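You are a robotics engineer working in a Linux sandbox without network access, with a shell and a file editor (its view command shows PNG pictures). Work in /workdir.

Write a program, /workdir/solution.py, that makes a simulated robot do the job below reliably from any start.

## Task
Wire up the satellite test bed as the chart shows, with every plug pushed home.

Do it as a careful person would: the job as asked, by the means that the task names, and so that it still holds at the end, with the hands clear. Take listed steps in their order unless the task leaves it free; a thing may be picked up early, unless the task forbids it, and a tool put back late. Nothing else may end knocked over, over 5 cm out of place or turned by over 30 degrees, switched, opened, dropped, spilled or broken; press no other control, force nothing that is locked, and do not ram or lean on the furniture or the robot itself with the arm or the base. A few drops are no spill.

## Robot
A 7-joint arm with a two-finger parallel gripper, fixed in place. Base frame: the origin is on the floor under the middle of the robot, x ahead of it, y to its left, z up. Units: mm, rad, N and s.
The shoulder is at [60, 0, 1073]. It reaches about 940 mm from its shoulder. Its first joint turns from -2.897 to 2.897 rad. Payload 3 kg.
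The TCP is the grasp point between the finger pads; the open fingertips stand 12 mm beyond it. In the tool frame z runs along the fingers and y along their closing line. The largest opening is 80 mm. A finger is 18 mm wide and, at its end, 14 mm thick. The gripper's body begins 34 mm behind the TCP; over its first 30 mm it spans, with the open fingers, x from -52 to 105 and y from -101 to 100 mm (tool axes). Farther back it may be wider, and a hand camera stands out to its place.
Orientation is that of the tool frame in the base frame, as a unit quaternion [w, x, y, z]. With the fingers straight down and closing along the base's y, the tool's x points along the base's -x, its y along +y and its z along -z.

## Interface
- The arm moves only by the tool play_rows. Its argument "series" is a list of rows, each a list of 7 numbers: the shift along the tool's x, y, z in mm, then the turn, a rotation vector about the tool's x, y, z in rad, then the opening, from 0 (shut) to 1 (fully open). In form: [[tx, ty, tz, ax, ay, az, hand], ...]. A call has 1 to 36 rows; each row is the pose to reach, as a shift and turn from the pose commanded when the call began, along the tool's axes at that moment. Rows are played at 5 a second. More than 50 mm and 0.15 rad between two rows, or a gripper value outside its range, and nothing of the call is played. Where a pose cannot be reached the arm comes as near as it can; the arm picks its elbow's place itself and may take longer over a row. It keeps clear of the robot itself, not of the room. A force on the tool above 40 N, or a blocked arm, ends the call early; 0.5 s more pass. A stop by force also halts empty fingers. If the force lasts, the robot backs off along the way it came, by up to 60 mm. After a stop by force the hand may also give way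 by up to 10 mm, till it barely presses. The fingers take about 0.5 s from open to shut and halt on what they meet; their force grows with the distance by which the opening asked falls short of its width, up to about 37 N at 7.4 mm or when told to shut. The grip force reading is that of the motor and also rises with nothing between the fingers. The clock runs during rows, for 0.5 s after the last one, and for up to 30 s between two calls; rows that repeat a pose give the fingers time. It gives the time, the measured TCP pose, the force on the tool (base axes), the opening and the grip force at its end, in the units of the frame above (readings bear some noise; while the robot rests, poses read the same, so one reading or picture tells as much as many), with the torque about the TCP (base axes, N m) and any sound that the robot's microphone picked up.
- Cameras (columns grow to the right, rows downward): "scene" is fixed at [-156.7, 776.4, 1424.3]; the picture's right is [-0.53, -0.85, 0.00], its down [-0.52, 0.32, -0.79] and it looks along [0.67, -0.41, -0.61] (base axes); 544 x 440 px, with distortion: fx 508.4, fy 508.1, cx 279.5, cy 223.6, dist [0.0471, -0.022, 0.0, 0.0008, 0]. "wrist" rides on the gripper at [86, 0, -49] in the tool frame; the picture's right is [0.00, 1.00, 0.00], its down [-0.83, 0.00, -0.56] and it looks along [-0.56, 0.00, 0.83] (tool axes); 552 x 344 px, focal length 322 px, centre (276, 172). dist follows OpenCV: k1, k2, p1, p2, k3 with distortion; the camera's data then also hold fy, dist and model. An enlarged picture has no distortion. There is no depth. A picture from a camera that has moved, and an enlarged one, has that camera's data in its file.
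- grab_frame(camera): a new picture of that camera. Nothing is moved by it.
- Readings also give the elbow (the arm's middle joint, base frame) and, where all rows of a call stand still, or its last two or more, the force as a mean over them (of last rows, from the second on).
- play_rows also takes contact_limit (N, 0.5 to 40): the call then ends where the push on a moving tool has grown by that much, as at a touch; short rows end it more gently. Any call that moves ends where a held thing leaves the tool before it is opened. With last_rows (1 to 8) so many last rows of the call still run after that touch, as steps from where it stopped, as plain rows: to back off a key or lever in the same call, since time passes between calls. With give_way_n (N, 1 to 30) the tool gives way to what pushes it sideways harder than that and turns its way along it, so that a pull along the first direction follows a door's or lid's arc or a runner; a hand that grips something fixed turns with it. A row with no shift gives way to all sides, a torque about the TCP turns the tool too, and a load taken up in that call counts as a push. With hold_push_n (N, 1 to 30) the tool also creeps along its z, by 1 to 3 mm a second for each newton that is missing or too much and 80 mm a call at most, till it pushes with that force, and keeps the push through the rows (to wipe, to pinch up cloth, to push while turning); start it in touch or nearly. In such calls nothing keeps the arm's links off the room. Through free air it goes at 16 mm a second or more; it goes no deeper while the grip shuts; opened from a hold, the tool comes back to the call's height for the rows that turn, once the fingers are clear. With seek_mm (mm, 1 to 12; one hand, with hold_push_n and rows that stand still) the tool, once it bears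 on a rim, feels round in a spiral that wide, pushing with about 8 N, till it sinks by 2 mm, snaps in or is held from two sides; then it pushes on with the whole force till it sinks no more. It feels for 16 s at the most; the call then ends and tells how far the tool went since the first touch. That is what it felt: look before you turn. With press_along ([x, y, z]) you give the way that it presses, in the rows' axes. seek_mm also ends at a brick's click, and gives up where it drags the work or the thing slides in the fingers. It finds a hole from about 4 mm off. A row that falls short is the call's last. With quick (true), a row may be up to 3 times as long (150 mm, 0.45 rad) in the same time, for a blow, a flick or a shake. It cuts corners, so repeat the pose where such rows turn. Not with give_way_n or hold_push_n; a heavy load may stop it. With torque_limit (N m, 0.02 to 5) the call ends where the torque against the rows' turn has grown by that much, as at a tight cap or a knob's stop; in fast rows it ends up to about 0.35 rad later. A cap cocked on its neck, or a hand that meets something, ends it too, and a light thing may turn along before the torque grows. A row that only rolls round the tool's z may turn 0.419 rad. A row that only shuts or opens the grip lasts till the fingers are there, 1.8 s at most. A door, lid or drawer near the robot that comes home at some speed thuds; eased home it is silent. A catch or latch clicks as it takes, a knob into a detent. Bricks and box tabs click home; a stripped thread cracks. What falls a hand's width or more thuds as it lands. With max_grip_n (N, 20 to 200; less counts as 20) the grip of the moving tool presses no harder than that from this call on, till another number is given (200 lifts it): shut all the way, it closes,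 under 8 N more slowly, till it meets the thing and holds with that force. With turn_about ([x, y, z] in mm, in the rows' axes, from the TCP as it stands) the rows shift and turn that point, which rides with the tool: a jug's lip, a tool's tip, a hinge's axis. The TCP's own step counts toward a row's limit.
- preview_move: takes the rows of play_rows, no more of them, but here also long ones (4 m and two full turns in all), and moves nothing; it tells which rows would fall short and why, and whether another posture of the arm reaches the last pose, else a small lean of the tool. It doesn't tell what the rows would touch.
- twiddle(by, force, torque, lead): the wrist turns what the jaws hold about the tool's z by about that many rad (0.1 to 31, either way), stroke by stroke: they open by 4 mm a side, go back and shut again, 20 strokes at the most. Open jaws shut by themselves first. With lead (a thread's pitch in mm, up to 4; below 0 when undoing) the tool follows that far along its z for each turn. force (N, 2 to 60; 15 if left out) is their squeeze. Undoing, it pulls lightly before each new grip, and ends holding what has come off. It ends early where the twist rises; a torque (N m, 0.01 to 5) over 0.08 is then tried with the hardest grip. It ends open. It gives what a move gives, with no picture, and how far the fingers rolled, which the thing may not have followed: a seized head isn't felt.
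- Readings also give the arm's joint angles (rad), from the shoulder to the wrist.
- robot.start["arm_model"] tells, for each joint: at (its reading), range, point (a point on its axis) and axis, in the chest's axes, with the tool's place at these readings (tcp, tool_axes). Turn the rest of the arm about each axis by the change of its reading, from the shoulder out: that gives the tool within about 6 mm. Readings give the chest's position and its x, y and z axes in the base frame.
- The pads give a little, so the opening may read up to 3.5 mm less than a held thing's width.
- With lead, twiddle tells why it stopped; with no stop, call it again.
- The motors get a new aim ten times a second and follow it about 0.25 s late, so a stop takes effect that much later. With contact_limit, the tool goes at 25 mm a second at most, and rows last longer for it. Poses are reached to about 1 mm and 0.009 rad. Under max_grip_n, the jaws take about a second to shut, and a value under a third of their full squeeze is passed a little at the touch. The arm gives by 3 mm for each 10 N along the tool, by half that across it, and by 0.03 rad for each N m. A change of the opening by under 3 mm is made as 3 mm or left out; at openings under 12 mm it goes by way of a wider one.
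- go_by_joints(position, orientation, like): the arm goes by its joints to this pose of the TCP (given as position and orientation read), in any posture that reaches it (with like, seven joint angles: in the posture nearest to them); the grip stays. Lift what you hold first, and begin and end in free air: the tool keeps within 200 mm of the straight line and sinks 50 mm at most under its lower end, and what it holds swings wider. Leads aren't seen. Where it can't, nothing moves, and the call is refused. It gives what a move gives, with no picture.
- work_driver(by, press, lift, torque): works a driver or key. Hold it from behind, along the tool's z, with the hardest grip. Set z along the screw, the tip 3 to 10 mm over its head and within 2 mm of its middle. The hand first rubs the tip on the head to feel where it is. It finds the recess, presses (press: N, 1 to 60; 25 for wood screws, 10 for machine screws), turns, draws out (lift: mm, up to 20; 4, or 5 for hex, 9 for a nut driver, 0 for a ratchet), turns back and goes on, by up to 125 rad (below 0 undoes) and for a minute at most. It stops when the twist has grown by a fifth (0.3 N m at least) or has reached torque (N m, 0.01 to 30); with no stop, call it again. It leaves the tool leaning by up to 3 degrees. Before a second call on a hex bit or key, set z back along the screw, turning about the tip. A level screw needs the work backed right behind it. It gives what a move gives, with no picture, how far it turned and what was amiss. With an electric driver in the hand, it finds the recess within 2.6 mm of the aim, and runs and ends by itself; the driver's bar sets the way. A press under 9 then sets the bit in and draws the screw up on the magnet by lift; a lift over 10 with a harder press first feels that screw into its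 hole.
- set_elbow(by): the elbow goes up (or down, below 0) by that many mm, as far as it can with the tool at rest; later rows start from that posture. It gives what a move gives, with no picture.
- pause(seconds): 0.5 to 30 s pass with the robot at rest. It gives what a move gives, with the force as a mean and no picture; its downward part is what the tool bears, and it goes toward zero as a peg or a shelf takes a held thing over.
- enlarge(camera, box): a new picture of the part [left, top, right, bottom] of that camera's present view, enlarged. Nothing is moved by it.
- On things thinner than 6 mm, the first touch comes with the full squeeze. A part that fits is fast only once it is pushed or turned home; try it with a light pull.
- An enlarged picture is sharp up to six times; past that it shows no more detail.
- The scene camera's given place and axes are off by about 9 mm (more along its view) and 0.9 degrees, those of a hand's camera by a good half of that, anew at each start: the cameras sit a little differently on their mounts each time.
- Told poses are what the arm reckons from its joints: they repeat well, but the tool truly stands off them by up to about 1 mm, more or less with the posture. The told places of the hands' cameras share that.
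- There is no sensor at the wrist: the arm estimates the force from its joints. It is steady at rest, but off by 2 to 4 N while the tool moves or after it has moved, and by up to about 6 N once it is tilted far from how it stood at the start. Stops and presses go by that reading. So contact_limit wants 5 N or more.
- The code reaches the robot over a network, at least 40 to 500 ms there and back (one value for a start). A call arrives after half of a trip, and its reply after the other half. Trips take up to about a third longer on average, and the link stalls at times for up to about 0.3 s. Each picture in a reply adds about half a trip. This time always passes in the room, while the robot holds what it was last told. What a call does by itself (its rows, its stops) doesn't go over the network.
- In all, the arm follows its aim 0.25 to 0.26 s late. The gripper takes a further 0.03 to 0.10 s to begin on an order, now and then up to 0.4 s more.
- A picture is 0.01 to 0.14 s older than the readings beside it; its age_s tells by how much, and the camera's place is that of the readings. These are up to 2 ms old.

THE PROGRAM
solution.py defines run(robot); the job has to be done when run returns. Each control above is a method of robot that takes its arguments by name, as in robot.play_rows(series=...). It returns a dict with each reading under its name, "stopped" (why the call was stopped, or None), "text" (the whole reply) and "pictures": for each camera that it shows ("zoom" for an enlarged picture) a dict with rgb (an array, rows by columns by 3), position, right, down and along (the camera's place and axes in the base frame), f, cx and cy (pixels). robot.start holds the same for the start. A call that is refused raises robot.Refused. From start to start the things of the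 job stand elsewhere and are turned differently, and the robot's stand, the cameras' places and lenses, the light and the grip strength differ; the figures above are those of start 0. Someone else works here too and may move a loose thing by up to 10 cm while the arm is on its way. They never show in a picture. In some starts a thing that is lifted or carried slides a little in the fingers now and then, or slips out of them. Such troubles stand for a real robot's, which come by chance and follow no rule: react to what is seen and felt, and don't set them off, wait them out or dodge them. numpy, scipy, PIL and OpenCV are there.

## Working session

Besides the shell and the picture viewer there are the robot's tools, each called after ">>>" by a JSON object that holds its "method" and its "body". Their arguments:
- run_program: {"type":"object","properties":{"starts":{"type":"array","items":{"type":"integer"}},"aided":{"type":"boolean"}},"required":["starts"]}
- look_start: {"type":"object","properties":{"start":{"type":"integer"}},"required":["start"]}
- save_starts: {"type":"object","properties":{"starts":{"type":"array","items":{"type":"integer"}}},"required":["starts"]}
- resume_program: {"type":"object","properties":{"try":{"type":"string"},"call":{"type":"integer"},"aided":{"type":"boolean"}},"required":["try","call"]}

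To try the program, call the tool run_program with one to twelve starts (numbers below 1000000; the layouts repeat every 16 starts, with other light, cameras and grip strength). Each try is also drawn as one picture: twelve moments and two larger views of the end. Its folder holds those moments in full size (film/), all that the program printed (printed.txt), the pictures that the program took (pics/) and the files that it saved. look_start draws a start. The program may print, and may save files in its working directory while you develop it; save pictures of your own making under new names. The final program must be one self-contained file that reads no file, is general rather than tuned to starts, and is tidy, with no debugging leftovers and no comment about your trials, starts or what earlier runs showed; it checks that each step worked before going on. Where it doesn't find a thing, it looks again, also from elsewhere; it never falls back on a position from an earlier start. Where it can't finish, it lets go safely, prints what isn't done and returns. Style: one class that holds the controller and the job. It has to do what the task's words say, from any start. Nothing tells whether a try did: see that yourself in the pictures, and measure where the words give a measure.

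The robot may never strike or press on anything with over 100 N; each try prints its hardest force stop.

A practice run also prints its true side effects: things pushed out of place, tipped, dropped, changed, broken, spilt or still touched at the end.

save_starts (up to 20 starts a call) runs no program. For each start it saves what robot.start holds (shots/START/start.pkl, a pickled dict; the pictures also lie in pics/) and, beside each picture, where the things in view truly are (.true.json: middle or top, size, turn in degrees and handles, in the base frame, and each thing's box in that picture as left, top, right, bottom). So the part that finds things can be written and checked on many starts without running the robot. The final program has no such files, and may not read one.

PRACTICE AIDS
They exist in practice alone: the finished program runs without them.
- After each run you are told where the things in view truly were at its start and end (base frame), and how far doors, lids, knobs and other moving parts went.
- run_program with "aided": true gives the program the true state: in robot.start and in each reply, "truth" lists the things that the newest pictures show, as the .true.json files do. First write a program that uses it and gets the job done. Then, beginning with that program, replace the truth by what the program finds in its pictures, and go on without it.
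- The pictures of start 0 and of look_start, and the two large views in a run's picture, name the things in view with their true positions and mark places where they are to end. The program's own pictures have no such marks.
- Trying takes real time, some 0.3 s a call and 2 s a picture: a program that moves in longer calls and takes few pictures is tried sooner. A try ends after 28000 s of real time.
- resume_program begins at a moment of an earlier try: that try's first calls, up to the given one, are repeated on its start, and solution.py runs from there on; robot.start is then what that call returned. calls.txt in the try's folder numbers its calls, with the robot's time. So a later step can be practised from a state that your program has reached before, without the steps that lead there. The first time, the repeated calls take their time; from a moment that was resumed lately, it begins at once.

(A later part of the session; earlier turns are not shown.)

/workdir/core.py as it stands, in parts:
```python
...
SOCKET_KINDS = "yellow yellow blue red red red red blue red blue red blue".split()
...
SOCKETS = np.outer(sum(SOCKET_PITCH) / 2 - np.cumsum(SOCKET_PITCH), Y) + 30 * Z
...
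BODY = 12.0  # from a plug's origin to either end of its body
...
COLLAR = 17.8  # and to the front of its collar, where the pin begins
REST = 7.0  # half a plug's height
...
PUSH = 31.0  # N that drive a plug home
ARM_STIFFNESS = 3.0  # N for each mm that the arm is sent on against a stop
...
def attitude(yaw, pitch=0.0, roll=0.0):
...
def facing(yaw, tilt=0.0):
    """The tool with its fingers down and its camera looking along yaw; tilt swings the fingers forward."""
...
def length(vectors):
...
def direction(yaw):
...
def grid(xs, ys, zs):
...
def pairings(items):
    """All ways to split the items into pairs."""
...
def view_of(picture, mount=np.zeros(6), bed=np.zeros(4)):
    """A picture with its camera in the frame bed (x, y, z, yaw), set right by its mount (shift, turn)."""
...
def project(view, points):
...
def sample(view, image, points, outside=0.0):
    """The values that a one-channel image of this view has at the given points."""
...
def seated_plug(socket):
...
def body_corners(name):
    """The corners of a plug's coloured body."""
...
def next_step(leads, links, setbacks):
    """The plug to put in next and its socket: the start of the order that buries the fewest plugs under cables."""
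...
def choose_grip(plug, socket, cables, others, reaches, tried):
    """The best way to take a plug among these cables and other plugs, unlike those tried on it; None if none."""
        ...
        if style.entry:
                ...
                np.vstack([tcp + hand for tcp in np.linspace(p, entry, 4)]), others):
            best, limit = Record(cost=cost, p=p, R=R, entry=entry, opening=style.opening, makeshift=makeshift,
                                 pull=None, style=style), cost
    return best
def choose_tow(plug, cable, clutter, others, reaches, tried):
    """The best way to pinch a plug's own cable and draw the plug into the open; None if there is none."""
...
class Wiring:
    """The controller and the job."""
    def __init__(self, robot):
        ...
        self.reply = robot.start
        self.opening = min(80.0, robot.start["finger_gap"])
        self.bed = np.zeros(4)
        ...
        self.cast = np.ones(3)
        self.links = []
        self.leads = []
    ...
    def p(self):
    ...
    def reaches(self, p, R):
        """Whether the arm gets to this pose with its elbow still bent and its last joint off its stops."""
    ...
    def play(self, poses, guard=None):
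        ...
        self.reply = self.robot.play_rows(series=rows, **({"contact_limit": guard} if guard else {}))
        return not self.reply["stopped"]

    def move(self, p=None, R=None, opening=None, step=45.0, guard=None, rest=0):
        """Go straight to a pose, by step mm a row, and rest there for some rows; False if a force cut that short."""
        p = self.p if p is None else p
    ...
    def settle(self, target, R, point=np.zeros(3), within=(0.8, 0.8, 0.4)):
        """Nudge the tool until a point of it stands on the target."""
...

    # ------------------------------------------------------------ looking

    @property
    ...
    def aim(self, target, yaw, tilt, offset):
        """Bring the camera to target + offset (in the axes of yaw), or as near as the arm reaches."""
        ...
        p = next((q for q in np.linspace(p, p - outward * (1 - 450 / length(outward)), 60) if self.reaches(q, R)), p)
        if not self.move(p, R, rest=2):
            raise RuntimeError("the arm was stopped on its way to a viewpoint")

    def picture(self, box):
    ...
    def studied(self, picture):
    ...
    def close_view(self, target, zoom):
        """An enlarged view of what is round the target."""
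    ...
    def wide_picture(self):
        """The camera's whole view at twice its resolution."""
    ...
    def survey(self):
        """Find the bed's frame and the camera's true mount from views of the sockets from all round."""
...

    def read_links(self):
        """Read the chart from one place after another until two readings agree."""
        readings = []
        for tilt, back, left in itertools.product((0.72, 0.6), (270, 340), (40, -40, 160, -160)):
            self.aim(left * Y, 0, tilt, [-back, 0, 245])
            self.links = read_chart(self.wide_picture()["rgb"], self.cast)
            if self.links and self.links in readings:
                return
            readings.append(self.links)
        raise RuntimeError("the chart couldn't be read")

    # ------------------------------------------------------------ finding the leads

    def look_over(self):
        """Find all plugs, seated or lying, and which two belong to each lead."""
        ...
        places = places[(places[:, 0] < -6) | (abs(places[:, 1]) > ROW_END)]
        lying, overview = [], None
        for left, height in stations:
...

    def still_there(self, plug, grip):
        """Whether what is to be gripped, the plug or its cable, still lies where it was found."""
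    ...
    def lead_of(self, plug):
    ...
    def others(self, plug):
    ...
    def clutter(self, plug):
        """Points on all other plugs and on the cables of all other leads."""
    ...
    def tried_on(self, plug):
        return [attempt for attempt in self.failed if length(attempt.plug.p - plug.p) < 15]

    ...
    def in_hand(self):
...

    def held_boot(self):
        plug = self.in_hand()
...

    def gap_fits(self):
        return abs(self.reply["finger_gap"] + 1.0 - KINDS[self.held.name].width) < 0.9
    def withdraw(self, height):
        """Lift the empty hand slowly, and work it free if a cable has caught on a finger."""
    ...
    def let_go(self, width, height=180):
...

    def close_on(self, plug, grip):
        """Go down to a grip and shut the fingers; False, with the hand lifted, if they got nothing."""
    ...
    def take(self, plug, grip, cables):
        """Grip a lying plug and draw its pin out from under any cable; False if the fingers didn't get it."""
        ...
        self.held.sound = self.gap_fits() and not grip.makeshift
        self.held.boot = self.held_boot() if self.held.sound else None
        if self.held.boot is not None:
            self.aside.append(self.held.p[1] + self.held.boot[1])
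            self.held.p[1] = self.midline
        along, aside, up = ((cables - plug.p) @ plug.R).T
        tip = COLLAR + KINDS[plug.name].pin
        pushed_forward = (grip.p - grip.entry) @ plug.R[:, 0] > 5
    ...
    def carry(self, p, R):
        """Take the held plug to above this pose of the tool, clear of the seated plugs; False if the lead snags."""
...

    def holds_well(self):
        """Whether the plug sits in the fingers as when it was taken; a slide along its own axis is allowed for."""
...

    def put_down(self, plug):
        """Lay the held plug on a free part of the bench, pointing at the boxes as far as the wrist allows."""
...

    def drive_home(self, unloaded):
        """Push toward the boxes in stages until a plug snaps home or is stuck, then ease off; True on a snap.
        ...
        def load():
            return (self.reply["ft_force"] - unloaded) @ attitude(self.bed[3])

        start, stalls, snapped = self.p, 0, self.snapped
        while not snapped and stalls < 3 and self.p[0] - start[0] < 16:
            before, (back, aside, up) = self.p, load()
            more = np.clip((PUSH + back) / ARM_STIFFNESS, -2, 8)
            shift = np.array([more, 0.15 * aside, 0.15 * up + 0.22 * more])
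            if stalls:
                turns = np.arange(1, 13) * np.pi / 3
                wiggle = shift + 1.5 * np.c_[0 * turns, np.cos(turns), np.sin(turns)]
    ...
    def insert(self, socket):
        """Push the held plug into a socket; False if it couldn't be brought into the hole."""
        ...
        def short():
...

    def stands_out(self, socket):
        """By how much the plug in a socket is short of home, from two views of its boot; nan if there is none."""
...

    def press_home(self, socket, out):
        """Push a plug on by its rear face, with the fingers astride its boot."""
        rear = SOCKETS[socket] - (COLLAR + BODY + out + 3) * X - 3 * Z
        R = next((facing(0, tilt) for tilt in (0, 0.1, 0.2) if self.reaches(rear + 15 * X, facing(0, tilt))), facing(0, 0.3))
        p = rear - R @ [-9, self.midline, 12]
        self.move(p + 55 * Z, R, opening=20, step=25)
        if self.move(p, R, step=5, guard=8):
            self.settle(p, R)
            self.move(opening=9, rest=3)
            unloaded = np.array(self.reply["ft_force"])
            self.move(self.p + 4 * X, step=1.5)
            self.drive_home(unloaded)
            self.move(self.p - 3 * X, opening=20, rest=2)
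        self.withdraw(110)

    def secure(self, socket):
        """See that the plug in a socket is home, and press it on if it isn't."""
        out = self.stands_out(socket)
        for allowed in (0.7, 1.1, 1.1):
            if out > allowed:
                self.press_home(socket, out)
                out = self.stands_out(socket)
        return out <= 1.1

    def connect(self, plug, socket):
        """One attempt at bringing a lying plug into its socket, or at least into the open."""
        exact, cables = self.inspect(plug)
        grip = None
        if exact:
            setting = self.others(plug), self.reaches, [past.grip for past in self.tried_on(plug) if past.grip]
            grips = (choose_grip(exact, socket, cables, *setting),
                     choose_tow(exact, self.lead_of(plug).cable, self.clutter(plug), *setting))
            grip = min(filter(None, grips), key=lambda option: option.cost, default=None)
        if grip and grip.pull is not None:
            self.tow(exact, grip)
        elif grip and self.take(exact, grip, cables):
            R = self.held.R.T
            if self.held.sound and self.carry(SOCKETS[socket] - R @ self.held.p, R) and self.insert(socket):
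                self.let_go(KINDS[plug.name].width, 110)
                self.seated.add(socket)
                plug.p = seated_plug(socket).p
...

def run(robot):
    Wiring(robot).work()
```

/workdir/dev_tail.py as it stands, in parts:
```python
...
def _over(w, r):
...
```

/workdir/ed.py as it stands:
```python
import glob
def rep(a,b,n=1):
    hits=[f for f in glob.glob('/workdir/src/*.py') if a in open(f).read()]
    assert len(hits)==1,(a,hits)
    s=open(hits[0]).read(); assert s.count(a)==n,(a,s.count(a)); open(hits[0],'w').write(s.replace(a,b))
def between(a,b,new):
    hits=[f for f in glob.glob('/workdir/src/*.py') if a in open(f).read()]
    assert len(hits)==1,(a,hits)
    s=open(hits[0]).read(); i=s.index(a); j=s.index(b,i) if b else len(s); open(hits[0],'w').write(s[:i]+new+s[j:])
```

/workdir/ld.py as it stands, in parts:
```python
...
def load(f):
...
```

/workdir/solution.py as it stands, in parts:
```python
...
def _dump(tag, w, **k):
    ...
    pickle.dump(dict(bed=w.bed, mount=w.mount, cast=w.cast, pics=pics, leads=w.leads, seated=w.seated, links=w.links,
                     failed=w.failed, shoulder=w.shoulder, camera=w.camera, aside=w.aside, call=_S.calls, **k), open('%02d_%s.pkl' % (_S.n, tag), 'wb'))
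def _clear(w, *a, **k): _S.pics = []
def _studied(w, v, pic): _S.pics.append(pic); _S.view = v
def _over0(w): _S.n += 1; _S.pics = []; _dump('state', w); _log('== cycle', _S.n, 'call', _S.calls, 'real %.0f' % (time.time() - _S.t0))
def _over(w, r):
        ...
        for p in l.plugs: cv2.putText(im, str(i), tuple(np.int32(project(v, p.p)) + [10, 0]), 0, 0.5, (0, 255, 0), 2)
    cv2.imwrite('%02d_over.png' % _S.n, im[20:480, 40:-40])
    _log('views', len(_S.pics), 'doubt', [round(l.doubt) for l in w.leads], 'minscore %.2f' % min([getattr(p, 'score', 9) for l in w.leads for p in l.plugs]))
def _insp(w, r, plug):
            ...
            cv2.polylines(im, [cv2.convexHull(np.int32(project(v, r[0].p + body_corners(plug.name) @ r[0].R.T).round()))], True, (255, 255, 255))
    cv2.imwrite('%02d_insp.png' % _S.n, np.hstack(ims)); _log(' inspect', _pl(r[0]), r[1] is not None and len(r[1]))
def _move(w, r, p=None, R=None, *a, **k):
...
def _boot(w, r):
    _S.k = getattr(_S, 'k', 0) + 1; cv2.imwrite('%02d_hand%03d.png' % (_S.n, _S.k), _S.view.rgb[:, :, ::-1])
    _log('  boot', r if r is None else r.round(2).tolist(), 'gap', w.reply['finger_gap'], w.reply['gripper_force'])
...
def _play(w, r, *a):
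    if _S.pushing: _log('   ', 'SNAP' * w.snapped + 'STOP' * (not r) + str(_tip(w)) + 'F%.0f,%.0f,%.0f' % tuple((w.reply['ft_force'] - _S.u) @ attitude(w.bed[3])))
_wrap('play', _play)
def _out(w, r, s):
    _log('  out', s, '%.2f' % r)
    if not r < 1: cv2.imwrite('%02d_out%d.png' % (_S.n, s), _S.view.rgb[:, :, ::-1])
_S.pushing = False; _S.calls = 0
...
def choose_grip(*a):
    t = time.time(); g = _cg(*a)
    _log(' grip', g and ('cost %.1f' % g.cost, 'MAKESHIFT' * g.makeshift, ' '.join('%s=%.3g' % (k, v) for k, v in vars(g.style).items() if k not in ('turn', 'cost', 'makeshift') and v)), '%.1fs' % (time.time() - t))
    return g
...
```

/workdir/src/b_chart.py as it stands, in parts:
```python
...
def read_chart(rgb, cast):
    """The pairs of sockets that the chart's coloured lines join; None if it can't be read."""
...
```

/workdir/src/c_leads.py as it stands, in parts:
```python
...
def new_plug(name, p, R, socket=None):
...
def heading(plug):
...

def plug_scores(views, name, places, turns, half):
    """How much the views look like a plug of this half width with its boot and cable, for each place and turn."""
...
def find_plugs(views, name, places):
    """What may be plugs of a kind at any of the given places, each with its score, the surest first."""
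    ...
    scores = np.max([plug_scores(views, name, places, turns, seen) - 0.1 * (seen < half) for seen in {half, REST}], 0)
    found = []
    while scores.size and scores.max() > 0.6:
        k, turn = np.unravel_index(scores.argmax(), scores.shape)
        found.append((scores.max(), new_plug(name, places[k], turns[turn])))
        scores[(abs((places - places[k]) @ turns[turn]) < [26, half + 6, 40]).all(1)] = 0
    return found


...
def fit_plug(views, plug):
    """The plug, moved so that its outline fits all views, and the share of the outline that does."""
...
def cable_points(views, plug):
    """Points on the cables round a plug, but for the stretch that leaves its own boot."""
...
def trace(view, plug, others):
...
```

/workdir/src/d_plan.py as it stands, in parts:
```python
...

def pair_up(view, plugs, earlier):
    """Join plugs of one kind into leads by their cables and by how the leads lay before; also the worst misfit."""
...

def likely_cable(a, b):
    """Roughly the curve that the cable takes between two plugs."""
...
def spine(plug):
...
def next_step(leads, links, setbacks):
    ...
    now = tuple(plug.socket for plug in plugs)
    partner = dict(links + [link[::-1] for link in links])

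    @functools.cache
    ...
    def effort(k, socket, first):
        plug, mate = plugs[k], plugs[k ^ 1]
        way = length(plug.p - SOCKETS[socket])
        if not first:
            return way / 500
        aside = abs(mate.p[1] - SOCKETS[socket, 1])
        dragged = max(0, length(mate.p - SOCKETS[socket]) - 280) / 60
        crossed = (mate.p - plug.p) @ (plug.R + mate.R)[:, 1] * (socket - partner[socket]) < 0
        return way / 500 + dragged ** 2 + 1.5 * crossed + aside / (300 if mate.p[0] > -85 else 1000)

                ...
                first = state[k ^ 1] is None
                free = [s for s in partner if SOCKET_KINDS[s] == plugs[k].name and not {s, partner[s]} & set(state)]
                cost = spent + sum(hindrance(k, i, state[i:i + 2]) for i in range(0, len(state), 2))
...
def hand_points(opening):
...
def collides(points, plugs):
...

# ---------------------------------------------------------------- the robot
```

View /workdir/v/a.png

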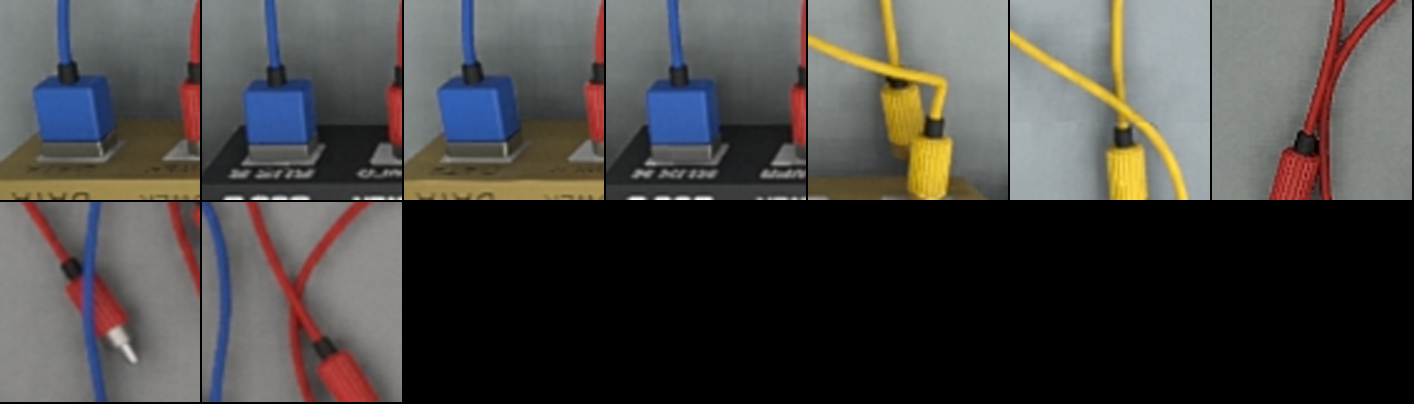

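```bash
cd /workdir && cat > t9.py <<'E'
from ld import *
import glob,time
for d in sys.argv[1:]:
  out=[]
  for f in sorted(glob.glob(d+'/*_over.pkl'))[:17]:
    if '21' in d and int(f[-11:-9])>14: break
    D=load(f); view=D.views[0]; o=[]
    for n in ('red','blue'):
        plugs=[p for l in D.leads for p in l.plugs if p.name==n]
        T=np.array([[c for c,_ in trace(view,p,plugs)] for p in plugs]); T=np.minimum(T,T.T)
        c=[sum(T[i,j] for i,j in P) for P in pairings(list(range(len(plugs))))]
        o.append('%.0f+%.0f'%(c[0],min(c[1:])-c[0]))
    out.append(','.join(o))
  print(d,*out,flush=True)
E
python t9.py runs/009_start3 runs/010_* > o1.txt & python t9.py runs/011_start{16,21,23} > o2.txt; wait; cat o1.txt o2.txt
```

```text
runs/009_start3 7+86,8+112 6+86,9+111 7+87,9+111 7+88,9+111 6+115,9+111 6+115,9+111 7+11,7+113 7+10,8+112 7+10,9+111 7+9,9+111 7+10,9+111 7+13,10+110 7+12,10+110 6+13,11+109 6+12,11+109 7+12,8+112 8+19,7+113
runs/010_start10 9+114,4+116 9+113,4+116 9+113,4+116 8+-0,4+116 9+1,4+116 6+1,5+115 6+1,5+115 6+1,5+115 6+17,6+114 6+17,7+113 8+18,10+110 8+18,10+110 9+17,11+109 9+17,10+110
runs/010_start12 7+115,5+115 7+115,6+114 7+115,7+113 7+20,6+114 7+14,5+115 6+13,5+115 6+14,5+115 6+13,4+116 6+13,4+116 7+13,5+115 10+11,5+115 10+11,6+114 12+11,6+114 11+11,5+115 11+10,5+115 11+10,5+115 12+13,6+114
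runs/011_start16 7+15,4+116 7+15,4+116 7+15,6+114 6+0,6+114 6+1,6+114 6+1,6+114 6+65,6+114 7+66,8+112 7+90,8+112 8+70,8+112 13+70,9+111 10+68,10+110 10+69,13+107 10+68,13+107
runs/011_start21 7+13,5+115 7+82,5+115 13+11,4+116 13+11,4+116 13+109,5+115 10+112,4+116 12+111,62+58 10+113,8+112 9+59,62+58 47+27,62+58 49+27,72+14 49+26,18+99 49+2,67+53 53+-4,70+14
runs/011_start23 8+89,9+111 8+109,8+112 7+110,7+113 8+106,7+113 8+102,6+114 8+101,7+113 7+102,7+113 7+14,6+114 8+14,6+114 9+16,5+115 10+16,5+115 11+18,6+114 13+8,8+112 13+8,8+112 13+8,9+111
```

```bash
cd /workdir && python - <<'E'
from ed import *
rep('''    found = []
    while scores.size and scores.max() > 0.6:''','''    found, boots = [], places[:, None] - 16 * turns[:, :, 0]
    while scores.size and scores.max() > 0.6:''')
rep('''        scores[(abs((places - places[k]) @ turns[turn]) < [26, half + 6, 40]).all(1)] = 0
''','''        scores[(abs((places - places[k]) @ turns[turn]) < [26, half + 6, 40]).all(1)] = 0
        scores[length(boots - boots[k, turn]) < 7] = 0
''')
rep('''def plug_scores(''','''def lean(plug):
    """How far a plug is rolled off its flat side."""
    return np.arctan(plug.R[2, 1] / plug.R[2, 2])


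def plug_scores(''')
between('def pair_up(','def likely_cable(','''def at_odds(plug, mate, links, filled):
    """Whether a plug is seated so that its mate isn't and can't get where the chart wants it."""
    return plug.socket is not None and mate.socket != (links[plug.socket] if links[plug.socket] in filled else None)


def pair_up(view, plugs, earlier, links):
    """Join plugs of one kind into leads by their cables and by how the leads lay before."""
    traces = [trace(view, plug, plugs) for plug in plugs]
    filled = {plug.socket for plug in plugs}

    def traced(i, j):
        return min(traces[i][j], traces[j][i], key=lambda found: found[0])

    def misfit(i, j):
        a, b = plugs[i], plugs[j]
        shifts = [length([a.p - c.p, b.p - d.p]) for lead in earlier for c, d in itertools.permutations(lead.plugs)]
        moved = min((np.sum(8 * np.tanh(shift / 15) + shift / 40) for shift in shifts),
                    default=length(a.p - b.p) / 20 + 5 * length(a.R[:, 0] - b.R[:, 0]))
        return min(traced(i, j)[0], 25) + moved + 5 * (at_odds(a, b, links, filled) or at_odds(b, a, links, filled))

    pairs = min(pairings(list(range(len(plugs)))), key=lambda pairs: sum(misfit(*pair) for pair in pairs))
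    leads = []
    for i, j in pairs:
        ends, cable = [plugs[i], plugs[j]], traced(i, j)[1]
        leads.append(Record(plugs=ends, cable=likely_cable(*ends) if cable is None else cable))
    return leads


''')
rep('''    partner = dict(links + [link[::-1] for link in links])
''','')
s=open('src/d_plan.py').read().replace('partner[','links[').replace('for s in partner','for s in links'); open('src/d_plan.py','w').write(s)
rep('''        way = length(plug.p - SOCKETS[socket])
        if not first:
            return way / 500
''','''        way = (length(plug.p - SOCKETS[socket]) / 250) ** 2
        if not first:
            return way
''')
rep('return way / 500 + dragged','return way + dragged')
rep('''# ---------------------------------------------------------------- the robot''','''def choose_topple(plug, cables, others, reaches, tried):
    """The best way to push over a flat plug that stands on its side, with shut fingers; None if there is none."""
    pushes, across = [], direction(heading(plug) + np.pi / 2)
    for side, tilt, turn in itertools.product((1, -1), (0, 0.15, 0.3), np.arange(4) * np.pi / 2):
        R = facing(heading(plug) + turn, tilt)
        hand = hand_points(0) @ R.T
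        over = np.r_[(plug.p - 12 * R[:, 2])[:2], plug.p[2] + 4 - hand[:, 2].min()]
        entry, p = over - 32 * side * across, over + 14 * side * across
        if reaches(entry, R) and reaches(p, R) and not collides(np.vstack([q + hand for q in np.linspace(entry, p, 6)]), others):
            crowded = np.sum(length((cables - plug.p - 20 * side * across)[:, :2]) < 14)
            cost = (1 + tilt + abs(np.sin(turn)) + side * np.sin(2 * lean(plug)) + min(crowded, 6) / 2
                    + 3 * likeness(p, entry, tried))
            pushes.append(Record(cost=cost, p=p, R=R, entry=entry, opening=0, pull=None))
    return min(pushes, key=lambda push: push.cost, default=None)


# ---------------------------------------------------------------- the robot''')

# controller
rep('self.links = []','self.links = {}')
rep('''        return not self.reply["stopped"]
''','''        return not self.reply["stopped"] and "out of reach" not in self.reply["text"]
''')
rep('False if a force cut that short."""','False if that was cut short."""')
rep('''    # ------------------------------------------------------------ looking
''','''    def unwind(self):
        """Bring the arm, high above the bench, into its plain posture with the elbow up."""
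        self.move(np.r_[self.p[:2], max(self.p[2], 220)], step=20)
        yaw = self.bed[3]
        self.reply = self.robot.go_by_joints(
            position=(self.shoulder + 430 * direction(yaw) + 100 * Z).tolist(),
            orientation=np.roll(Rotation.from_matrix(facing(yaw)).as_quat(), 1).tolist(),
            like=[float(yaw), -0.3, 0.0, 2.2, 0.0, 1.2, 0.0])

    # ------------------------------------------------------------ looking
''')
rep('''        if not self.move(p, R, rest=2):
            raise RuntimeError("the arm was stopped on its way to a viewpoint")
''','''        arrived = self.move(p, R, rest=2)
        if not self.reply["stopped"] and (not arrived or abs(self.reply["joint angles"][2]) > 1.3):
            self.unwind()
            self.move(p, R, rest=2)
        if self.reply["stopped"]:
            raise RuntimeError("the arm was stopped on its way to a viewpoint")
''')
between('        readings = []','        raise RuntimeError("the chart','''        readings = []
        for (tilt, back, height), left in itertools.product(((0.52, 270, 380), (0.6, 220, 330), (0.45, 320, 440)),
                                                            (40, -40, 160, -160)):
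            self.aim(left * Y, 0, tilt, [-back, 0, height])
            links = read_chart(self.wide_picture()["rgb"], self.cast)
            if links and links in readings:
                self.links = dict(links + [link[::-1] for link in links])
                return
            readings.append(links)
''')
between('        lying, overview = [], None','    def still_there(','''        sighted, overview = [], None
        for left, height in stations:
            self.aim(left * Y, 0, -0.3, [-280, 0, height])
            view = self.studied(self.wide_picture())
            overview = overview or view
            plugs = [plug for plug in map(seated_plug, sorted(self.seated))
                     if sample(overview, overview.masks[plug.name], spine(plug)[:5]).mean() > 0.25]
            clear = np.ones(len(places), bool)
            for plug in plugs:
                behind = view.p + (plug.p - view.p) * (view.p[2] - REST) / (view.p[2] - plug.p[2])
                clear &= length(places - behind) > KINDS[plug.name].width / 2 + 7
            sighted += [(score - 0.1 * sum(past.grip is None for past in self.tried_on(plug)), plug)
                        for name in KINDS for score, plug in find_plugs([view], name, places[clear])]
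            sure = True
            for score, plug in sorted(sighted, key=lambda sighting: -sighting[0]):
                known = [other for other in plugs if other.name == plug.name]
                if len(known) < SOCKET_KINDS.count(plug.name) and all(length(plug.p - k.p) > 13 for k in known):
                    plugs.append(plug)
                    sure = score > 1.15
            if sure and len(plugs) == len(SOCKETS):
                break
        if len(plugs) < len(SOCKETS):
            raise RuntimeError("not all plugs were found")
        self.seated = {plug.socket for plug in plugs} - {None}
        self.leads = [lead for name in KINDS for lead in pair_up(
            overview, [plug for plug in plugs if plug.name == name],
            [lead for lead in self.leads if lead.plugs[0].name == name], self.links)]

    def inspect(self, plug):
        """The exact pose of a plug and the cables round it, from three sides; None if it isn't there any more."""
        yaw, views = np.clip(heading(plug), -0.8, 0.8), []
        yaw -= np.copysign(0.5, yaw) * (len(self.tried_on(plug)) % 3)
        for tilt, offset in ((-0.08, [-75, 85, 165]), (-0.08, [-75, -85, 165]), (0.15, [-155, 0, 145])):
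            self.aim(plug.p, yaw, tilt, offset)
            views.append(self.close_view(plug.p + 8 * Z, 1.4))
        near = plug.p + grid(np.arange(-20, 21, 2), np.arange(-20, 21, 2), np.arange(0, 33, 4)).reshape(-1, 3)
        rolls = (0, 0.8, -0.8, np.pi / 2) if KINDS[plug.name].flat else (0,)
        fits = [max((fit_plug(views, new_plug(plug.name, found.p, attitude(heading(found), 0, roll), plug.socket))
                     for roll in rolls), key=lambda fit: fit[1])
                for score, found in find_plugs(views, plug.name, near) if score > 0.9]
        fits = [found for found, share in fits if share > 0.35]
        if not fits:
            return None, None
        found = min(fits, key=lambda found: length(found.p - plug.p))
        if abs(found.p[2] - REST) < 0.9 and found.R[2, 2] > np.cos(0.03):
            found.R = attitude(heading(found))
        return found, cable_points(views, found)

''')
E
cat src/b_chart.py
```

```text
# ---------------------------------------------------------------- the chart

def terminal_rows(rgb):
    """Each straight row of black dots on white that has one dot for each socket, the bed's left first."""
    value = rgb.max(2).astype(np.float32)
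    paper = cv2.morphologyEx(value, cv2.MORPH_CLOSE, np.ones((25, 25)))
    disc = cv2.getStructuringElement(cv2.MORPH_ELLIPSE, (7, 7))
    ink = cv2.morphologyEx((value < 0.5 * paper).astype(np.uint8), cv2.MORPH_OPEN, disc)
    _, _, stats, middles = cv2.connectedComponentsWithStats(ink)
    dots = middles[(stats[:, 2:4].max(1) < 26) & (stats[:, 4] > 0.6 * stats[:, 2] * stats[:, 3])]
    dots = dots[np.argsort(-dots[:, 0])]
    for first, last in itertools.combinations(dots, 2):
        span = length(last - first)
        way = (last - first) / span
        along, aside = (dots - first) @ way, (dots - first) @ [-way[1], way[0]]
        row = dots[(abs(aside) < 3) & (along > -1) & (along < span + 1)]
        if len(row) == len(SOCKETS):
            yield row


def read_chart(rgb, cast):
    """The pairs of sockets that the chart's coloured lines join; None if it can't be read."""
    masks = {name: colour_mask(to_hsv(rgb, cast), name, pale=0.08) for name in KINDS}

    def inked(name, pixels):
        return ndimage.map_coordinates(masks[name], [pixels[..., 1], pixels[..., 0]], order=1) > 0.4

    def corner(name, dot, outward, pitch):
        ways = direction(outward + np.arange(-0.9, 0.9, 0.01))[:, None, :2]
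        rays = dot + ways * np.arange(0.4 * pitch, 8 * pitch)[:, None]
        blank = ~np.any([inked(other, rays) for other in KINDS], axis=0)
        ended = np.cumsum(ndimage.minimum_filter1d(blank, int(pitch / 4), axis=1, mode="constant"), axis=1) > 0
        line = inked(name, rays) & ~ended
        best = line.sum(1).argmax()
        return rays[best, np.flatnonzero(line[best])[-3]] if line[best].sum() > 0.3 * pitch else None

    for row in terminal_rows(rgb):
        pitch = length(row[-1] - row[0]) / len(row)
        outward = np.arctan2(*(row[-1] - row[0])[::-1]) + np.pi / 2
        corners = [corner(name, dot, outward, pitch) for name, dot in zip(SOCKET_KINDS, row)]
        if any(c is None for c in corners):
            continue
        drawn = {(i, j): inked(SOCKET_KINDS[i], np.linspace(corners[i], corners[j], 100)).mean()
                 for i, j in itertools.combinations(range(len(row)), 2)}
        links = []
        for name in KINDS:
            sockets = [k for k, kind in enumerate(SOCKET_KINDS) if kind == name]
            links += max(pairings(sockets), key=lambda pairs: min(drawn[pair] for pair in pairs))
        if min(drawn[link] for link in links) > 0.65:
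            return links
    return None
```

```bash
cd /workdir && python - <<'E'
from ed import *
rep('''        self.held.boot = self.held_boot() if self.held.sound else None
        if self.held.boot is not None:
            self.aside.append(self.held.p[1] + self.held.boot[1])
            self.held.p[1] = self.midline
''','''        self.held.boot = self.held_boot() if self.held.sound else None
        if self.held.boot is not None:
            self.aside.append(self.held.p[1] + self.held.boot[1])
            self.held.p[1] = self.midline
            self.held.boot[0] = np.clip(self.held.boot[0], -BODY - 4, -BODY)
''')
between('        start, stalls, snapped = self.p, 0, self.snapped','            shift = np.array([more','''        start, stalls, snapped = self.p, 0, self.snapped
        while not (snapped and -load()[0] > 0.6 * PUSH) and stalls < 3 and self.p[0] - start[0] < 16:
            before, (back, aside, up) = self.p, load()
            more = np.clip(((0.85 if snapped else 1) * PUSH + back) / ARM_STIFFNESS, -2, 8)
''')
rep('            if stalls:\n','            if stalls and not snapped:\n')
between('    def press_home(','def run(','''    def press_home(self, socket, out):
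        """Push a plug on by its rear face, with the fingers astride its boot; by how much it then feels short."""
        rear, edge = SOCKETS[socket] - (COLLAR + BODY + out + 3) * X - 3 * Z, [-9, self.midline, 12]
        R = facing(0, next((tilt for tilt in (0, 0.1, 0.2) if self.reaches(rear + 15 * X, facing(0, tilt))), 0.3))
        p, short = rear - R @ edge, np.nan
        self.move(p + 65 * Z, R, opening=20, step=25)
        if self.move(p, R, step=5, guard=8):
            self.settle(p, R)
            self.move(opening=9, rest=3)
            unloaded = np.array(self.reply["ft_force"])
            self.move(self.p + 4 * X, step=1.5)
            self.drive_home(unloaded)
            short = -COLLAR - BODY - (self.p + self.R @ edge)[0]
            self.move(self.p - 3 * X, opening=20, rest=2)
        self.withdraw(110)
        return short

    def secure(self, socket):
        """See that the plug in a socket is home, and press it on if it isn't."""
        for _ in range(3):
            out = self.stands_out(socket)
            if -2.5 < out < 0.7:
                return True
            short = self.press_home(socket, out if 0 < out < 12 else 8)
            if short < -3:
                self.seated.discard(socket)
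                return False
            if short < 1:
                return True
        return False

    def connect(self, plug, socket):
        """One attempt at bringing a lying plug into its socket, or at least into the open."""
        exact, cables = self.inspect(plug)
        setting = self.others(plug), self.reaches, [past.grip for past in self.tried_on(plug) if past.grip]
        hold = tow = topple = None
        if exact:
            hold = choose_grip(exact, socket, cables, *setting)
        if exact and abs(lean(exact)) > 0.8:
            topple = choose_topple(exact, cables, *setting)
        if exact or self.tried_on(plug):
            tow = choose_tow(exact or plug, self.lead_of(plug).cable, self.clutter(plug), *setting)
        grip = min(filter(None, (hold, tow, topple)), key=lambda option: option.cost, default=None)
        self.failed.append(Record(p=plug.p, grip=grip))
        if grip is None:
            return
        if grip is tow:
            self.tow(exact or plug, grip)
        elif grip is topple:
            self.close_on(exact, grip)
        elif self.take(exact, grip, cables):
            R = self.held.R.T
            if self.held.sound and self.carry(SOCKETS[socket] - R @ self.held.p, R) and self.insert(socket):
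                self.let_go(KINDS[plug.name].width, 110)
                self.failed.pop()
                self.seated.add(socket)
                plug.p = seated_plug(socket).p
                self.secure(socket)
            else:
                self.put_down(plug)

    def unplug(self, plug):
        """Pull a plug out of its socket and lay it down."""
        exact, cables = self.inspect(plug)
        grip = exact and choose_grip(plug, plug.socket, cables, self.others(plug), self.reaches, [])
        if grip and self.take(plug, grip, cables):
            if self.move(self.p - 25 * X, step=2):
                self.seated.discard(plug.socket)
                self.put_down(plug)
            else:
                self.let_go(KINDS[plug.name].width)

    # ------------------------------------------------------------ the job

    def wire(self):
        self.survey()
        self.read_links()
        for _ in range(50):
            self.look_over()
            miswired = [plug for lead in self.leads for plug, mate in itertools.permutations(lead.plugs)
                        if at_odds(plug, mate, self.links, self.seated)]
            if miswired:
                self.unplug(miswired[0])
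            elif len(self.seated) < len(SOCKETS):
                self.connect(*next_step(self.leads, self.links, lambda plug: len(self.tried_on(plug))))
            else:
                loose = [socket + 1 for socket in range(len(SOCKETS)) if not self.secure(socket)]
                if not loose:
                    return
                if len(self.seated) == len(SOCKETS):
                    raise RuntimeError(f"the plugs in sockets {loose} may not be home")
        raise RuntimeError("too many attempts failed")

    def work(self):
        try:
            self.wire()
            print("The test bed is wired as the chart shows, with every plug home.")
        except (RuntimeError, self.robot.Refused) as trouble:
            empty = [socket + 1 for socket in range(len(SOCKETS)) if socket not in self.seated]
            print(f"Not finished: {trouble}. Sockets without a plug, counted from the left: {empty}.")
            if self.held:
                self.move(np.r_[self.p[:2], self.held.height], step=5, guard=7)
                self.move(opening=self.reply["finger_gap"] + 8, rest=2)
        self.move(self.p + 80 * Z, step=5, guard=10)


''')
rep('length(attempt.plug.p - plug.p)','length(attempt.p - plug.p)')
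rep('''            best, limit = Record(cost=cost, p=p, R=R, entry=entry, opening=style.opening, makeshift=makeshift,
                                 pull=None, style=style), cost''','''            best = Record(cost=cost, p=p, R=R, entry=entry, opening=style.opening, makeshift=makeshift, pull=None)
            limit = cost''')
E
cat > dev_tail.py <<'E'


# ================= development logging (not part of the final program)
import pickle, time, traceback
np.set_printoptions(precision=1, suppress=True, linewidth=200, legacy='1.25')
_S = Record(f=None, n=0, w=None, t0=time.time(), pics=[], pushing=False, calls=0, j=np.zeros((2, 7)) + [[9], [-9]])
def _log(*a):
    if _S.f is None: _S.f = open('dbg.txt', 'w')
    print('%5.0f' % (_S.w.reply['time'] if _S.w else 0), *a, file=_S.f, flush=True)
def _v(x, n=1): return '[' + ' '.join('%.*f' % (n, q) for q in x) + ']'
def _pl(p):
    if p is None: return 'None'
    e = np.degrees(Rotation.from_matrix(p.R).as_euler('ZYX'))
    if getattr(p, 'socket', None) is not None: return '%s#%d' % (p.name[0], p.socket)
    if abs(e[1:]).max() < 3: return '%s(%.0f,%.0f|%.0f)' % (p.name[0], *p.p[:2], e[0])
    return '%s(%.0f,%.0f,%.1f|%.0f,%.0f,%.0f)' % (p.name[0], *p.p, *e)
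def _wrap(name, after=None, before=None):
    f = getattr(Wiring, name)
    def g(self, *a, **k):
        _S.w = self
        if before: before(self, *a, **k)
        r = f(self, *a, **k)
        if after: after(self, r, *a, **k)
        return r
    setattr(Wiring, name, g)
def _dump(tag, w, **k):
    pics = [{**p, 'rgb': cv2.imencode('.png', np.asarray(p['rgb']))[1]} for p in _S.pics]
    pickle.dump(dict(bed=w.bed, mount=w.mount, cast=w.cast, pics=pics, leads=w.leads, seated=w.seated, links=w.links,
                     failed=w.failed, shoulder=w.shoulder, camera=w.camera, aside=w.aside, call=_S.calls, **k), open('%02d_%s.pkl' % (_S.n, tag), 'wb'))
def _clear(w, *a, **k): _S.pics = []
def _studied(w, v, pic): _S.pics.append(pic); _S.view = v
def _over0(w):
    if _S.n >= _MAX: raise RuntimeError('dev limit')
    _S.n += 1; _S.pics = []; _dump('state', w); _log('== cycle', _S.n, 'call', _S.calls, 'real %.0f' % (time.time() - _S.t0))
def _over(w, r):
    _dump('over', w); v = view_of(_S.pics[0], w.mount, w.bed); im = v.rgb[:, :, ::-1].copy()
    for i, l in enumerate(w.leads):
        for u in project(v, l.cable)[::2]: cv2.circle(im, tuple(np.int32(u.round())), 1, [(255,255,255),(0,0,0),(0,255,0)][i % 3], -1)
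        for p in l.plugs: cv2.putText(im, str(i), tuple(np.int32(project(v, p.p)) + [10, 0]), 0, 0.5, (0, 255, 0), 2)
    cv2.imwrite('%02d_over.png' % _S.n, im[20:480, 40:-40])
    if len(_S.pics) > 1: _log('VIEWS', len(_S.pics))
    _log('. joints', _v(w.reply['joint angles']))
def _insp(w, r, plug):
    _dump('insp', w, plug=plug, result=r); ims = []; _S.plug = r[0] or plug
    for pic in _S.pics:
        v = view_of(pic, w.mount, w.bed); im = v.rgb[:, :, ::-1].copy(); ims.append(im)
        if r[0] is not None:
            for u in project(v, r[1]): cv2.circle(im, tuple(np.int32(u.round())), 1, (0, 255, 0), -1)
            cv2.polylines(im, [cv2.convexHull(np.int32(project(v, r[0].p + body_corners(plug.name) @ r[0].R.T).round()))], True, (255, 255, 255))
    cv2.imwrite('%02d_insp.png' % _S.n, np.hstack(ims)); _log(_pl(r[0]) if r[0] else 'NONE ' + _pl(plug))
def _move(w, r, p=None, R=None, *a, **k):
    o = w.reply
    if not _S.pushing and (not r or o.get('heard')):
        why = str(o['stopped'] or o.get('out of reach, approached as far as the arm can'))
        _log('.' if k.get('step') == 1.2 and 'as was asked' in why else '!', 'in', traceback.extract_stack()[-3].name, 'to', p is not None and _v(p, 0), 'at', _v(w.p, 0),
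             'guard' if 'as was asked' in why else why[:110], o.get('heard') or '')
def _boot(w, r):
    _S.k = getattr(_S, 'k', 0) + 1; cv2.imwrite('%02d_hand%03d.png' % (_S.n, _S.k), _S.view.rgb[:, :, ::-1])
    _log('. B' if r is not None and abs(r[0] + 13) < 1.5 and abs(r[2] - 4.2) < 0.8 and abs(r[1]) < 0.7 else 'B', r if r is None else _v(r))
def _tip(w):
    if not w.held: return w.p
    h = w.in_hand(); t = h.p + (COLLAR + KINDS[h.name].pin) * h.R[:, 0]; return t - SOCKETS[abs(SOCKETS[:, 1] - t[1]).argmin()] - KINDS[h.name].pin * X
def _push0(w, u): _S.pushing = True; _S.u = u; _S.stages = 0; _S.tip = _tip(w); _log('. P', _tip(w))
def _push(w, r, *a):
    _S.pushing = False
    if w.held: _log(('P%d' % _S.stages if r else 'NOSNAP') + ('' if r and _S.stages < 5 else _v(_S.tip)) + ':%.1f' % _tip(w)[0])
def _play(w, r, *a):
    j = w.reply['joint angles']; _S.j = np.array([np.minimum(_S.j[0], j), np.maximum(_S.j[1], j)])
    if _S.pushing: _S.stages += 1; _log('.  ', 'SNAP' * w.snapped + 'STOP' * (not r) + str(_tip(w)) + 'F%.0f,%.0f,%.0f' % tuple((w.reply['ft_force'] - _S.u) @ attitude(w.bed[3])))
def _out(w, r, s):
    _log('o%.1f' % r)
    if not r < 1: cv2.imwrite('%02d_out%d.png' % (_S.n, s), _S.view.rgb[:, :, ::-1])
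def _grip(w, plug, g):
    kind = 'TOW' + _v(g.pull[:2], 0) if g.pull is not None else 'TOPPLE' if not g.opening else 'MAKESHIFT' if g.makeshift else ''
    _log('g%.1f' % g.cost + kind + ('' if g.cost < 0.5 else _v((g.p - plug.p) @ attitude(heading(plug)), 0) + 'e%.0f' % ((g.entry - g.p) @ attitude(heading(plug))).sum()))
_wrap('play', _play); _wrap('studied', _studied); _wrap('look_over', _over, _over0); _wrap('inspect', _insp, _clear); _wrap('move', _move)
_wrap('held_boot', _boot); _wrap('drive_home', _push, _push0); _wrap('stands_out', _out); _wrap('close_on', None, _grip)
_wrap('survey', lambda w, r: _log('. bed', w.bed, w.mount * [1, 1, 1, 1e3, 1e3, 1e3], w.cast * 100))
_wrap('read_links', lambda w, r: _log('. links', w.links, 'calls', _S.calls) or _S.calls == 24 or _log('CHARTCALLS', _S.calls))
_wrap('connect', None, lambda w, p, s: _log('>%d' % s))
for _n in ('still_there', 'close_on', 'carry', 'holds_well', 'insert', 'secure', 'gap_fits'):
    _wrap(_n, lambda w, r, *a, _n=_n, **k: r or _log('FAILED', _n, '(%.1f)' % w.reply['finger_gap']))
for _n in ('put_down', 'press_home', 'unwind', 'unplug'):
    _wrap(_n, lambda w, r, *a, _n=_n, **k: _log(_n.upper(), '' if r is None else '%.1f' % r))
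_wrap('wide_picture', lambda w, r: w.links or cv2.imwrite('chart%d.png' % _S.calls, r['rgb'][:, :, ::-1]))
class _Count:
    def __init__(s, r): s.r = r
    def __getattr__(s, k):
        if k not in ('start', 'Refused'): _S.calls += 1
        return getattr(s.r, k)
def run(robot):
    try:
        if _RESUME:
            D = pickle.loads(_RESUME); w = Wiring.__new__(Wiring); w.robot = _Count(robot); w.reply = robot.pause(seconds=0.5); w.opening = 30; w.held = None
            for k in ('bed', 'mount', 'cast', 'leads', 'seated', 'links', 'failed', 'shoulder', 'camera', 'aside'): setattr(w, k, D[k])
            if isinstance(w.links, list): w.links = dict(w.links + [l[::-1] for l in w.links])
            _S.calls = D['call'] + 1; w.failed = []; w.survey = w.read_links = lambda: None
        else: w = Wiring(_Count(robot))
        _S.w = w
        exec(_HOOK)
        w.work()
        _log('END real %.0f' % (time.time() - _S.t0), *['%s-%s' % tuple(p.socket for p in l.plugs) for l in w.leads], 'j', _v(_S.j[0, 2:]), _v(_S.j[1, 2:]))
    except Exception:
        _log(traceback.format_exc()); print(traceback.format_exc()[-600:])
    _dump('last', _S.w)
E
cat > mk.py <<'E'
import sys,glob,pickle,os
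core=''.join(open(f).read() for f in sorted(glob.glob('/workdir/src/*.py')))
open('/workdir/core.py','w').write(core)
if sys.argv[1:]==['final']: out=core
else:
    R=open(sys.argv[1],'rb').read() if sys.argv[1:] else None
    if R: print('resume at call',pickle.loads(R)['call'])
    out=core+open('/workdir/dev_tail.py').read()+'_RESUME=%r\n_HOOK=%r\n_MAX=%s\n'%(R,os.environ.get('HOOK',''),os.environ.get('MAX','35'))
compile(out,'s','exec')
open('/workdir/solution.py','w').write(out)
E
cat > lg.py <<'E'
import sys,re
for f in sys.argv[1:]:
    out=[];cur=''
    for l in open(f+'/dbg.txt'):
        l=l[6:].strip()
        if l.startswith('=='): out.append(cur); cur=l.split()[2]+':'; continue
        if not l.startswith('.'): cur+=' '+l
    out.append(cur)
    out=[re.sub(r'^(\d+): >(\d+) \w\([-\d]+,[-\d]+\|[-\d]+\) g0.[0-4] P[1-4]:\S+ o\S+$',r'\1>\2',o) for o in out]
    print('#',f);print(''.join(o+('\n' if len(o)>8 else ' ') for o in out))
E
MAX=5 HOOK='w.unwind()' python mk.py runs/011_start21/14_state.pkl
```

```text
resume at call 471
```

>>> {"method": "resume_program", "body": {"try": "011_start21", "call": 471}}

```text
start 21: the program ran to its end; ended at 942 s after 122 calls; force stops 0; side effects: none; picture: runs/013_start21/film.png
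truly, at the start (base frame, mm): yellow coax lead middle [210.0, 598.0, 743.0]; yellow coax plug middle [314.0, 664.0, 747.0], turned -71.0 degrees; yellow coax plug middle [333.0, 607.0, 747.0], turned -71.0 degrees; red power lead middle [103.0, 723.0, 743.0]; red power plug middle [192.0, 805.0, 747.0], turned -62.0 degrees; red power plug middle [220.0, 752.0, 747.0], turned -62.0 degrees; red power lead middle [436.0, 436.0, 743.0]; red power plug middle [521.0, 522.0, 747.0], turned -59.0 degrees; red power plug middle [552.0, 471.0, 747.0], turned -59.0 degrees; red power lead middle [516.0, 354.0, 743.0]; red power plug middle [588.0, 451.0, 747.0], turned -51.0 degrees; red power plug middle [626.0, 404.0, 747.0], turned -51.0 degrees; blue data lead middle [338.0, 508.0, 743.0]; blue data plug middle [423.0, 595.0, 747.0], turned -59.0 degrees; blue data plug middle [454.0, 543.0, 747.0], turned -59.0 degrees; blue data lead middle [571.0, 141.0, 743.0]
truly, at the end (base frame, mm): yellow coax lead middle [184.0, 772.0, 758.0]; yellow coax plug middle [256.0, 808.0, 770.0], turned -45.0 degrees; yellow coax plug middle [309.0, 755.0, 770.0], turned -45.0 degrees; red power lead middle [482.0, 457.0, 768.0]; red power plug middle [474.0, 587.0, 770.0], turned -44.0 degrees; red power plug middle [605.0, 457.0, 770.0], turned 135.0 degrees; red power lead middle [318.0, 605.0, 757.0]; red power plug middle [379.0, 683.0, 770.0], turned 136.0 degrees; red power plug middle [439.0, 623.0, 770.0], turned -45.0 degrees; red power lead middle [535.0, 386.0, 752.0]; red power plug middle [510.0, 552.0, 770.0], turned -45.0 degrees; red power plug middle [697.0, 365.0, 770.0], turned -45.0 degrees; blue data lead middle [610.0, 312.0, 767.0]; blue data plug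 middle [640.0, 421.0, 770.0], turned -45.0 degrees; blue data plug middle [732.0, 329.0, 770.0], turned 135.0 degrees; blue data lead middle [411.0, 576.0, 771.0]
The test bed is wired as the chart shows, with every plug home.
```

```bash
cd /workdir && python lg.py runs/013_*; grep joints runs/013_*/dbg.txt; python mont.py v/a.png 1 0.7 runs/013_start21/0?_insp.png
```

```text
# runs/013_start21
 UNWIND 1: >2 b(-101,-167,12.2|-43,-0,90) g1.0TOPPLE[0 -14 16]e46 FAILED close_on (8.0)
2>2 3: o-0.6 o0.2 o-0.1 o0.3 o0.2 o0.3 o0.7 PRESS_HOME -0.4 o0.1 o-0.0 o0.0 o-0.2 o-0.1 END real 1136 3-4 5-8 6-10 2-7 9-11 0-1 j [-0.2 0.8 -0.4 0.3 -0.4] [0.8 2.3 0.2 2.0 0.9]

  766 . joints [0.8 0.1 0.1 1.3 0.0 2.0 0.2]
  799 . joints [0.8 0.1 0.2 1.3 0.0 2.0 0.2]
  863 . joints [0.8 0.1 0.1 1.3 0.0 2.0 0.2]
```

```bash
cd /workdir && grep -v joints runs/013_*/dbg.txt | head -22; python mont.py v/a.png 2 0.7 runs/013_start21/0[23]_over.png
```

```text
  764 UNWIND 
  764 == cycle 1 call 474 real 916
  766 >2
  776 b(-101,-167,12.2|-43,-0,90)
  776 g1.0TOPPLE[0 -14 16]e46
  796 FAILED close_on (8.0)
  796 == cycle 2 call 494 real 951
  799 >2
  809 b(-109,-178|-62)
  809 g0.0
  820 . B [-12.5 -0.1 3.7]
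  840 . B [-12.2 0.0 3.6]
  846 . in insert to [-22 213 36] at [-24 213 36] guard 
  846 . P [-7.   0.3  0.1]
  848 .   [-2.7  0.5  0.4]F-10,-2,0
  850 .   SNAP[-0.4  0.5  0.2]F-29,-6,5
  851 .   [-0.3  0.4  0.3]F-0,2,-2
  851 P3:-0.3
  860 o0.1
  860 == cycle 3 call 528 real 1065
  871 o-0.6
  875 o0.2
```

View /workdir/v/a.png

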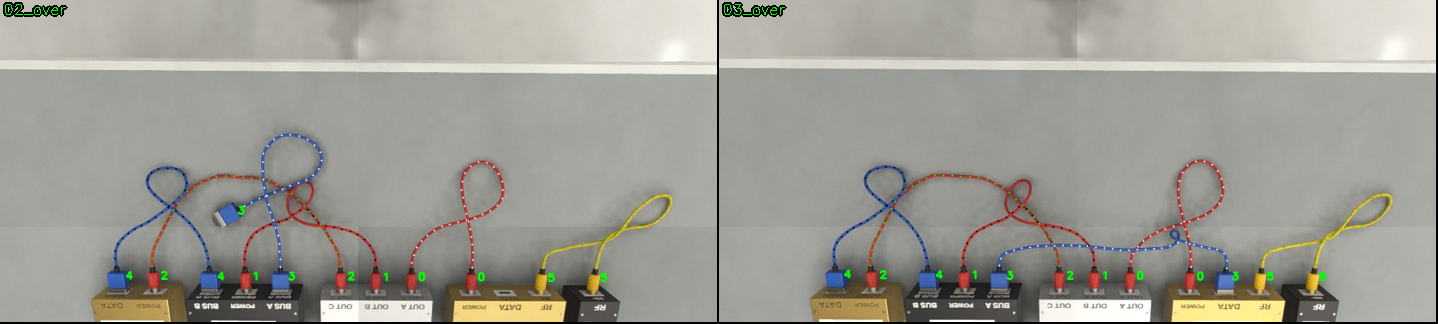

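```bash
cd /workdir && python mk.py
```

```text
(no output)
```

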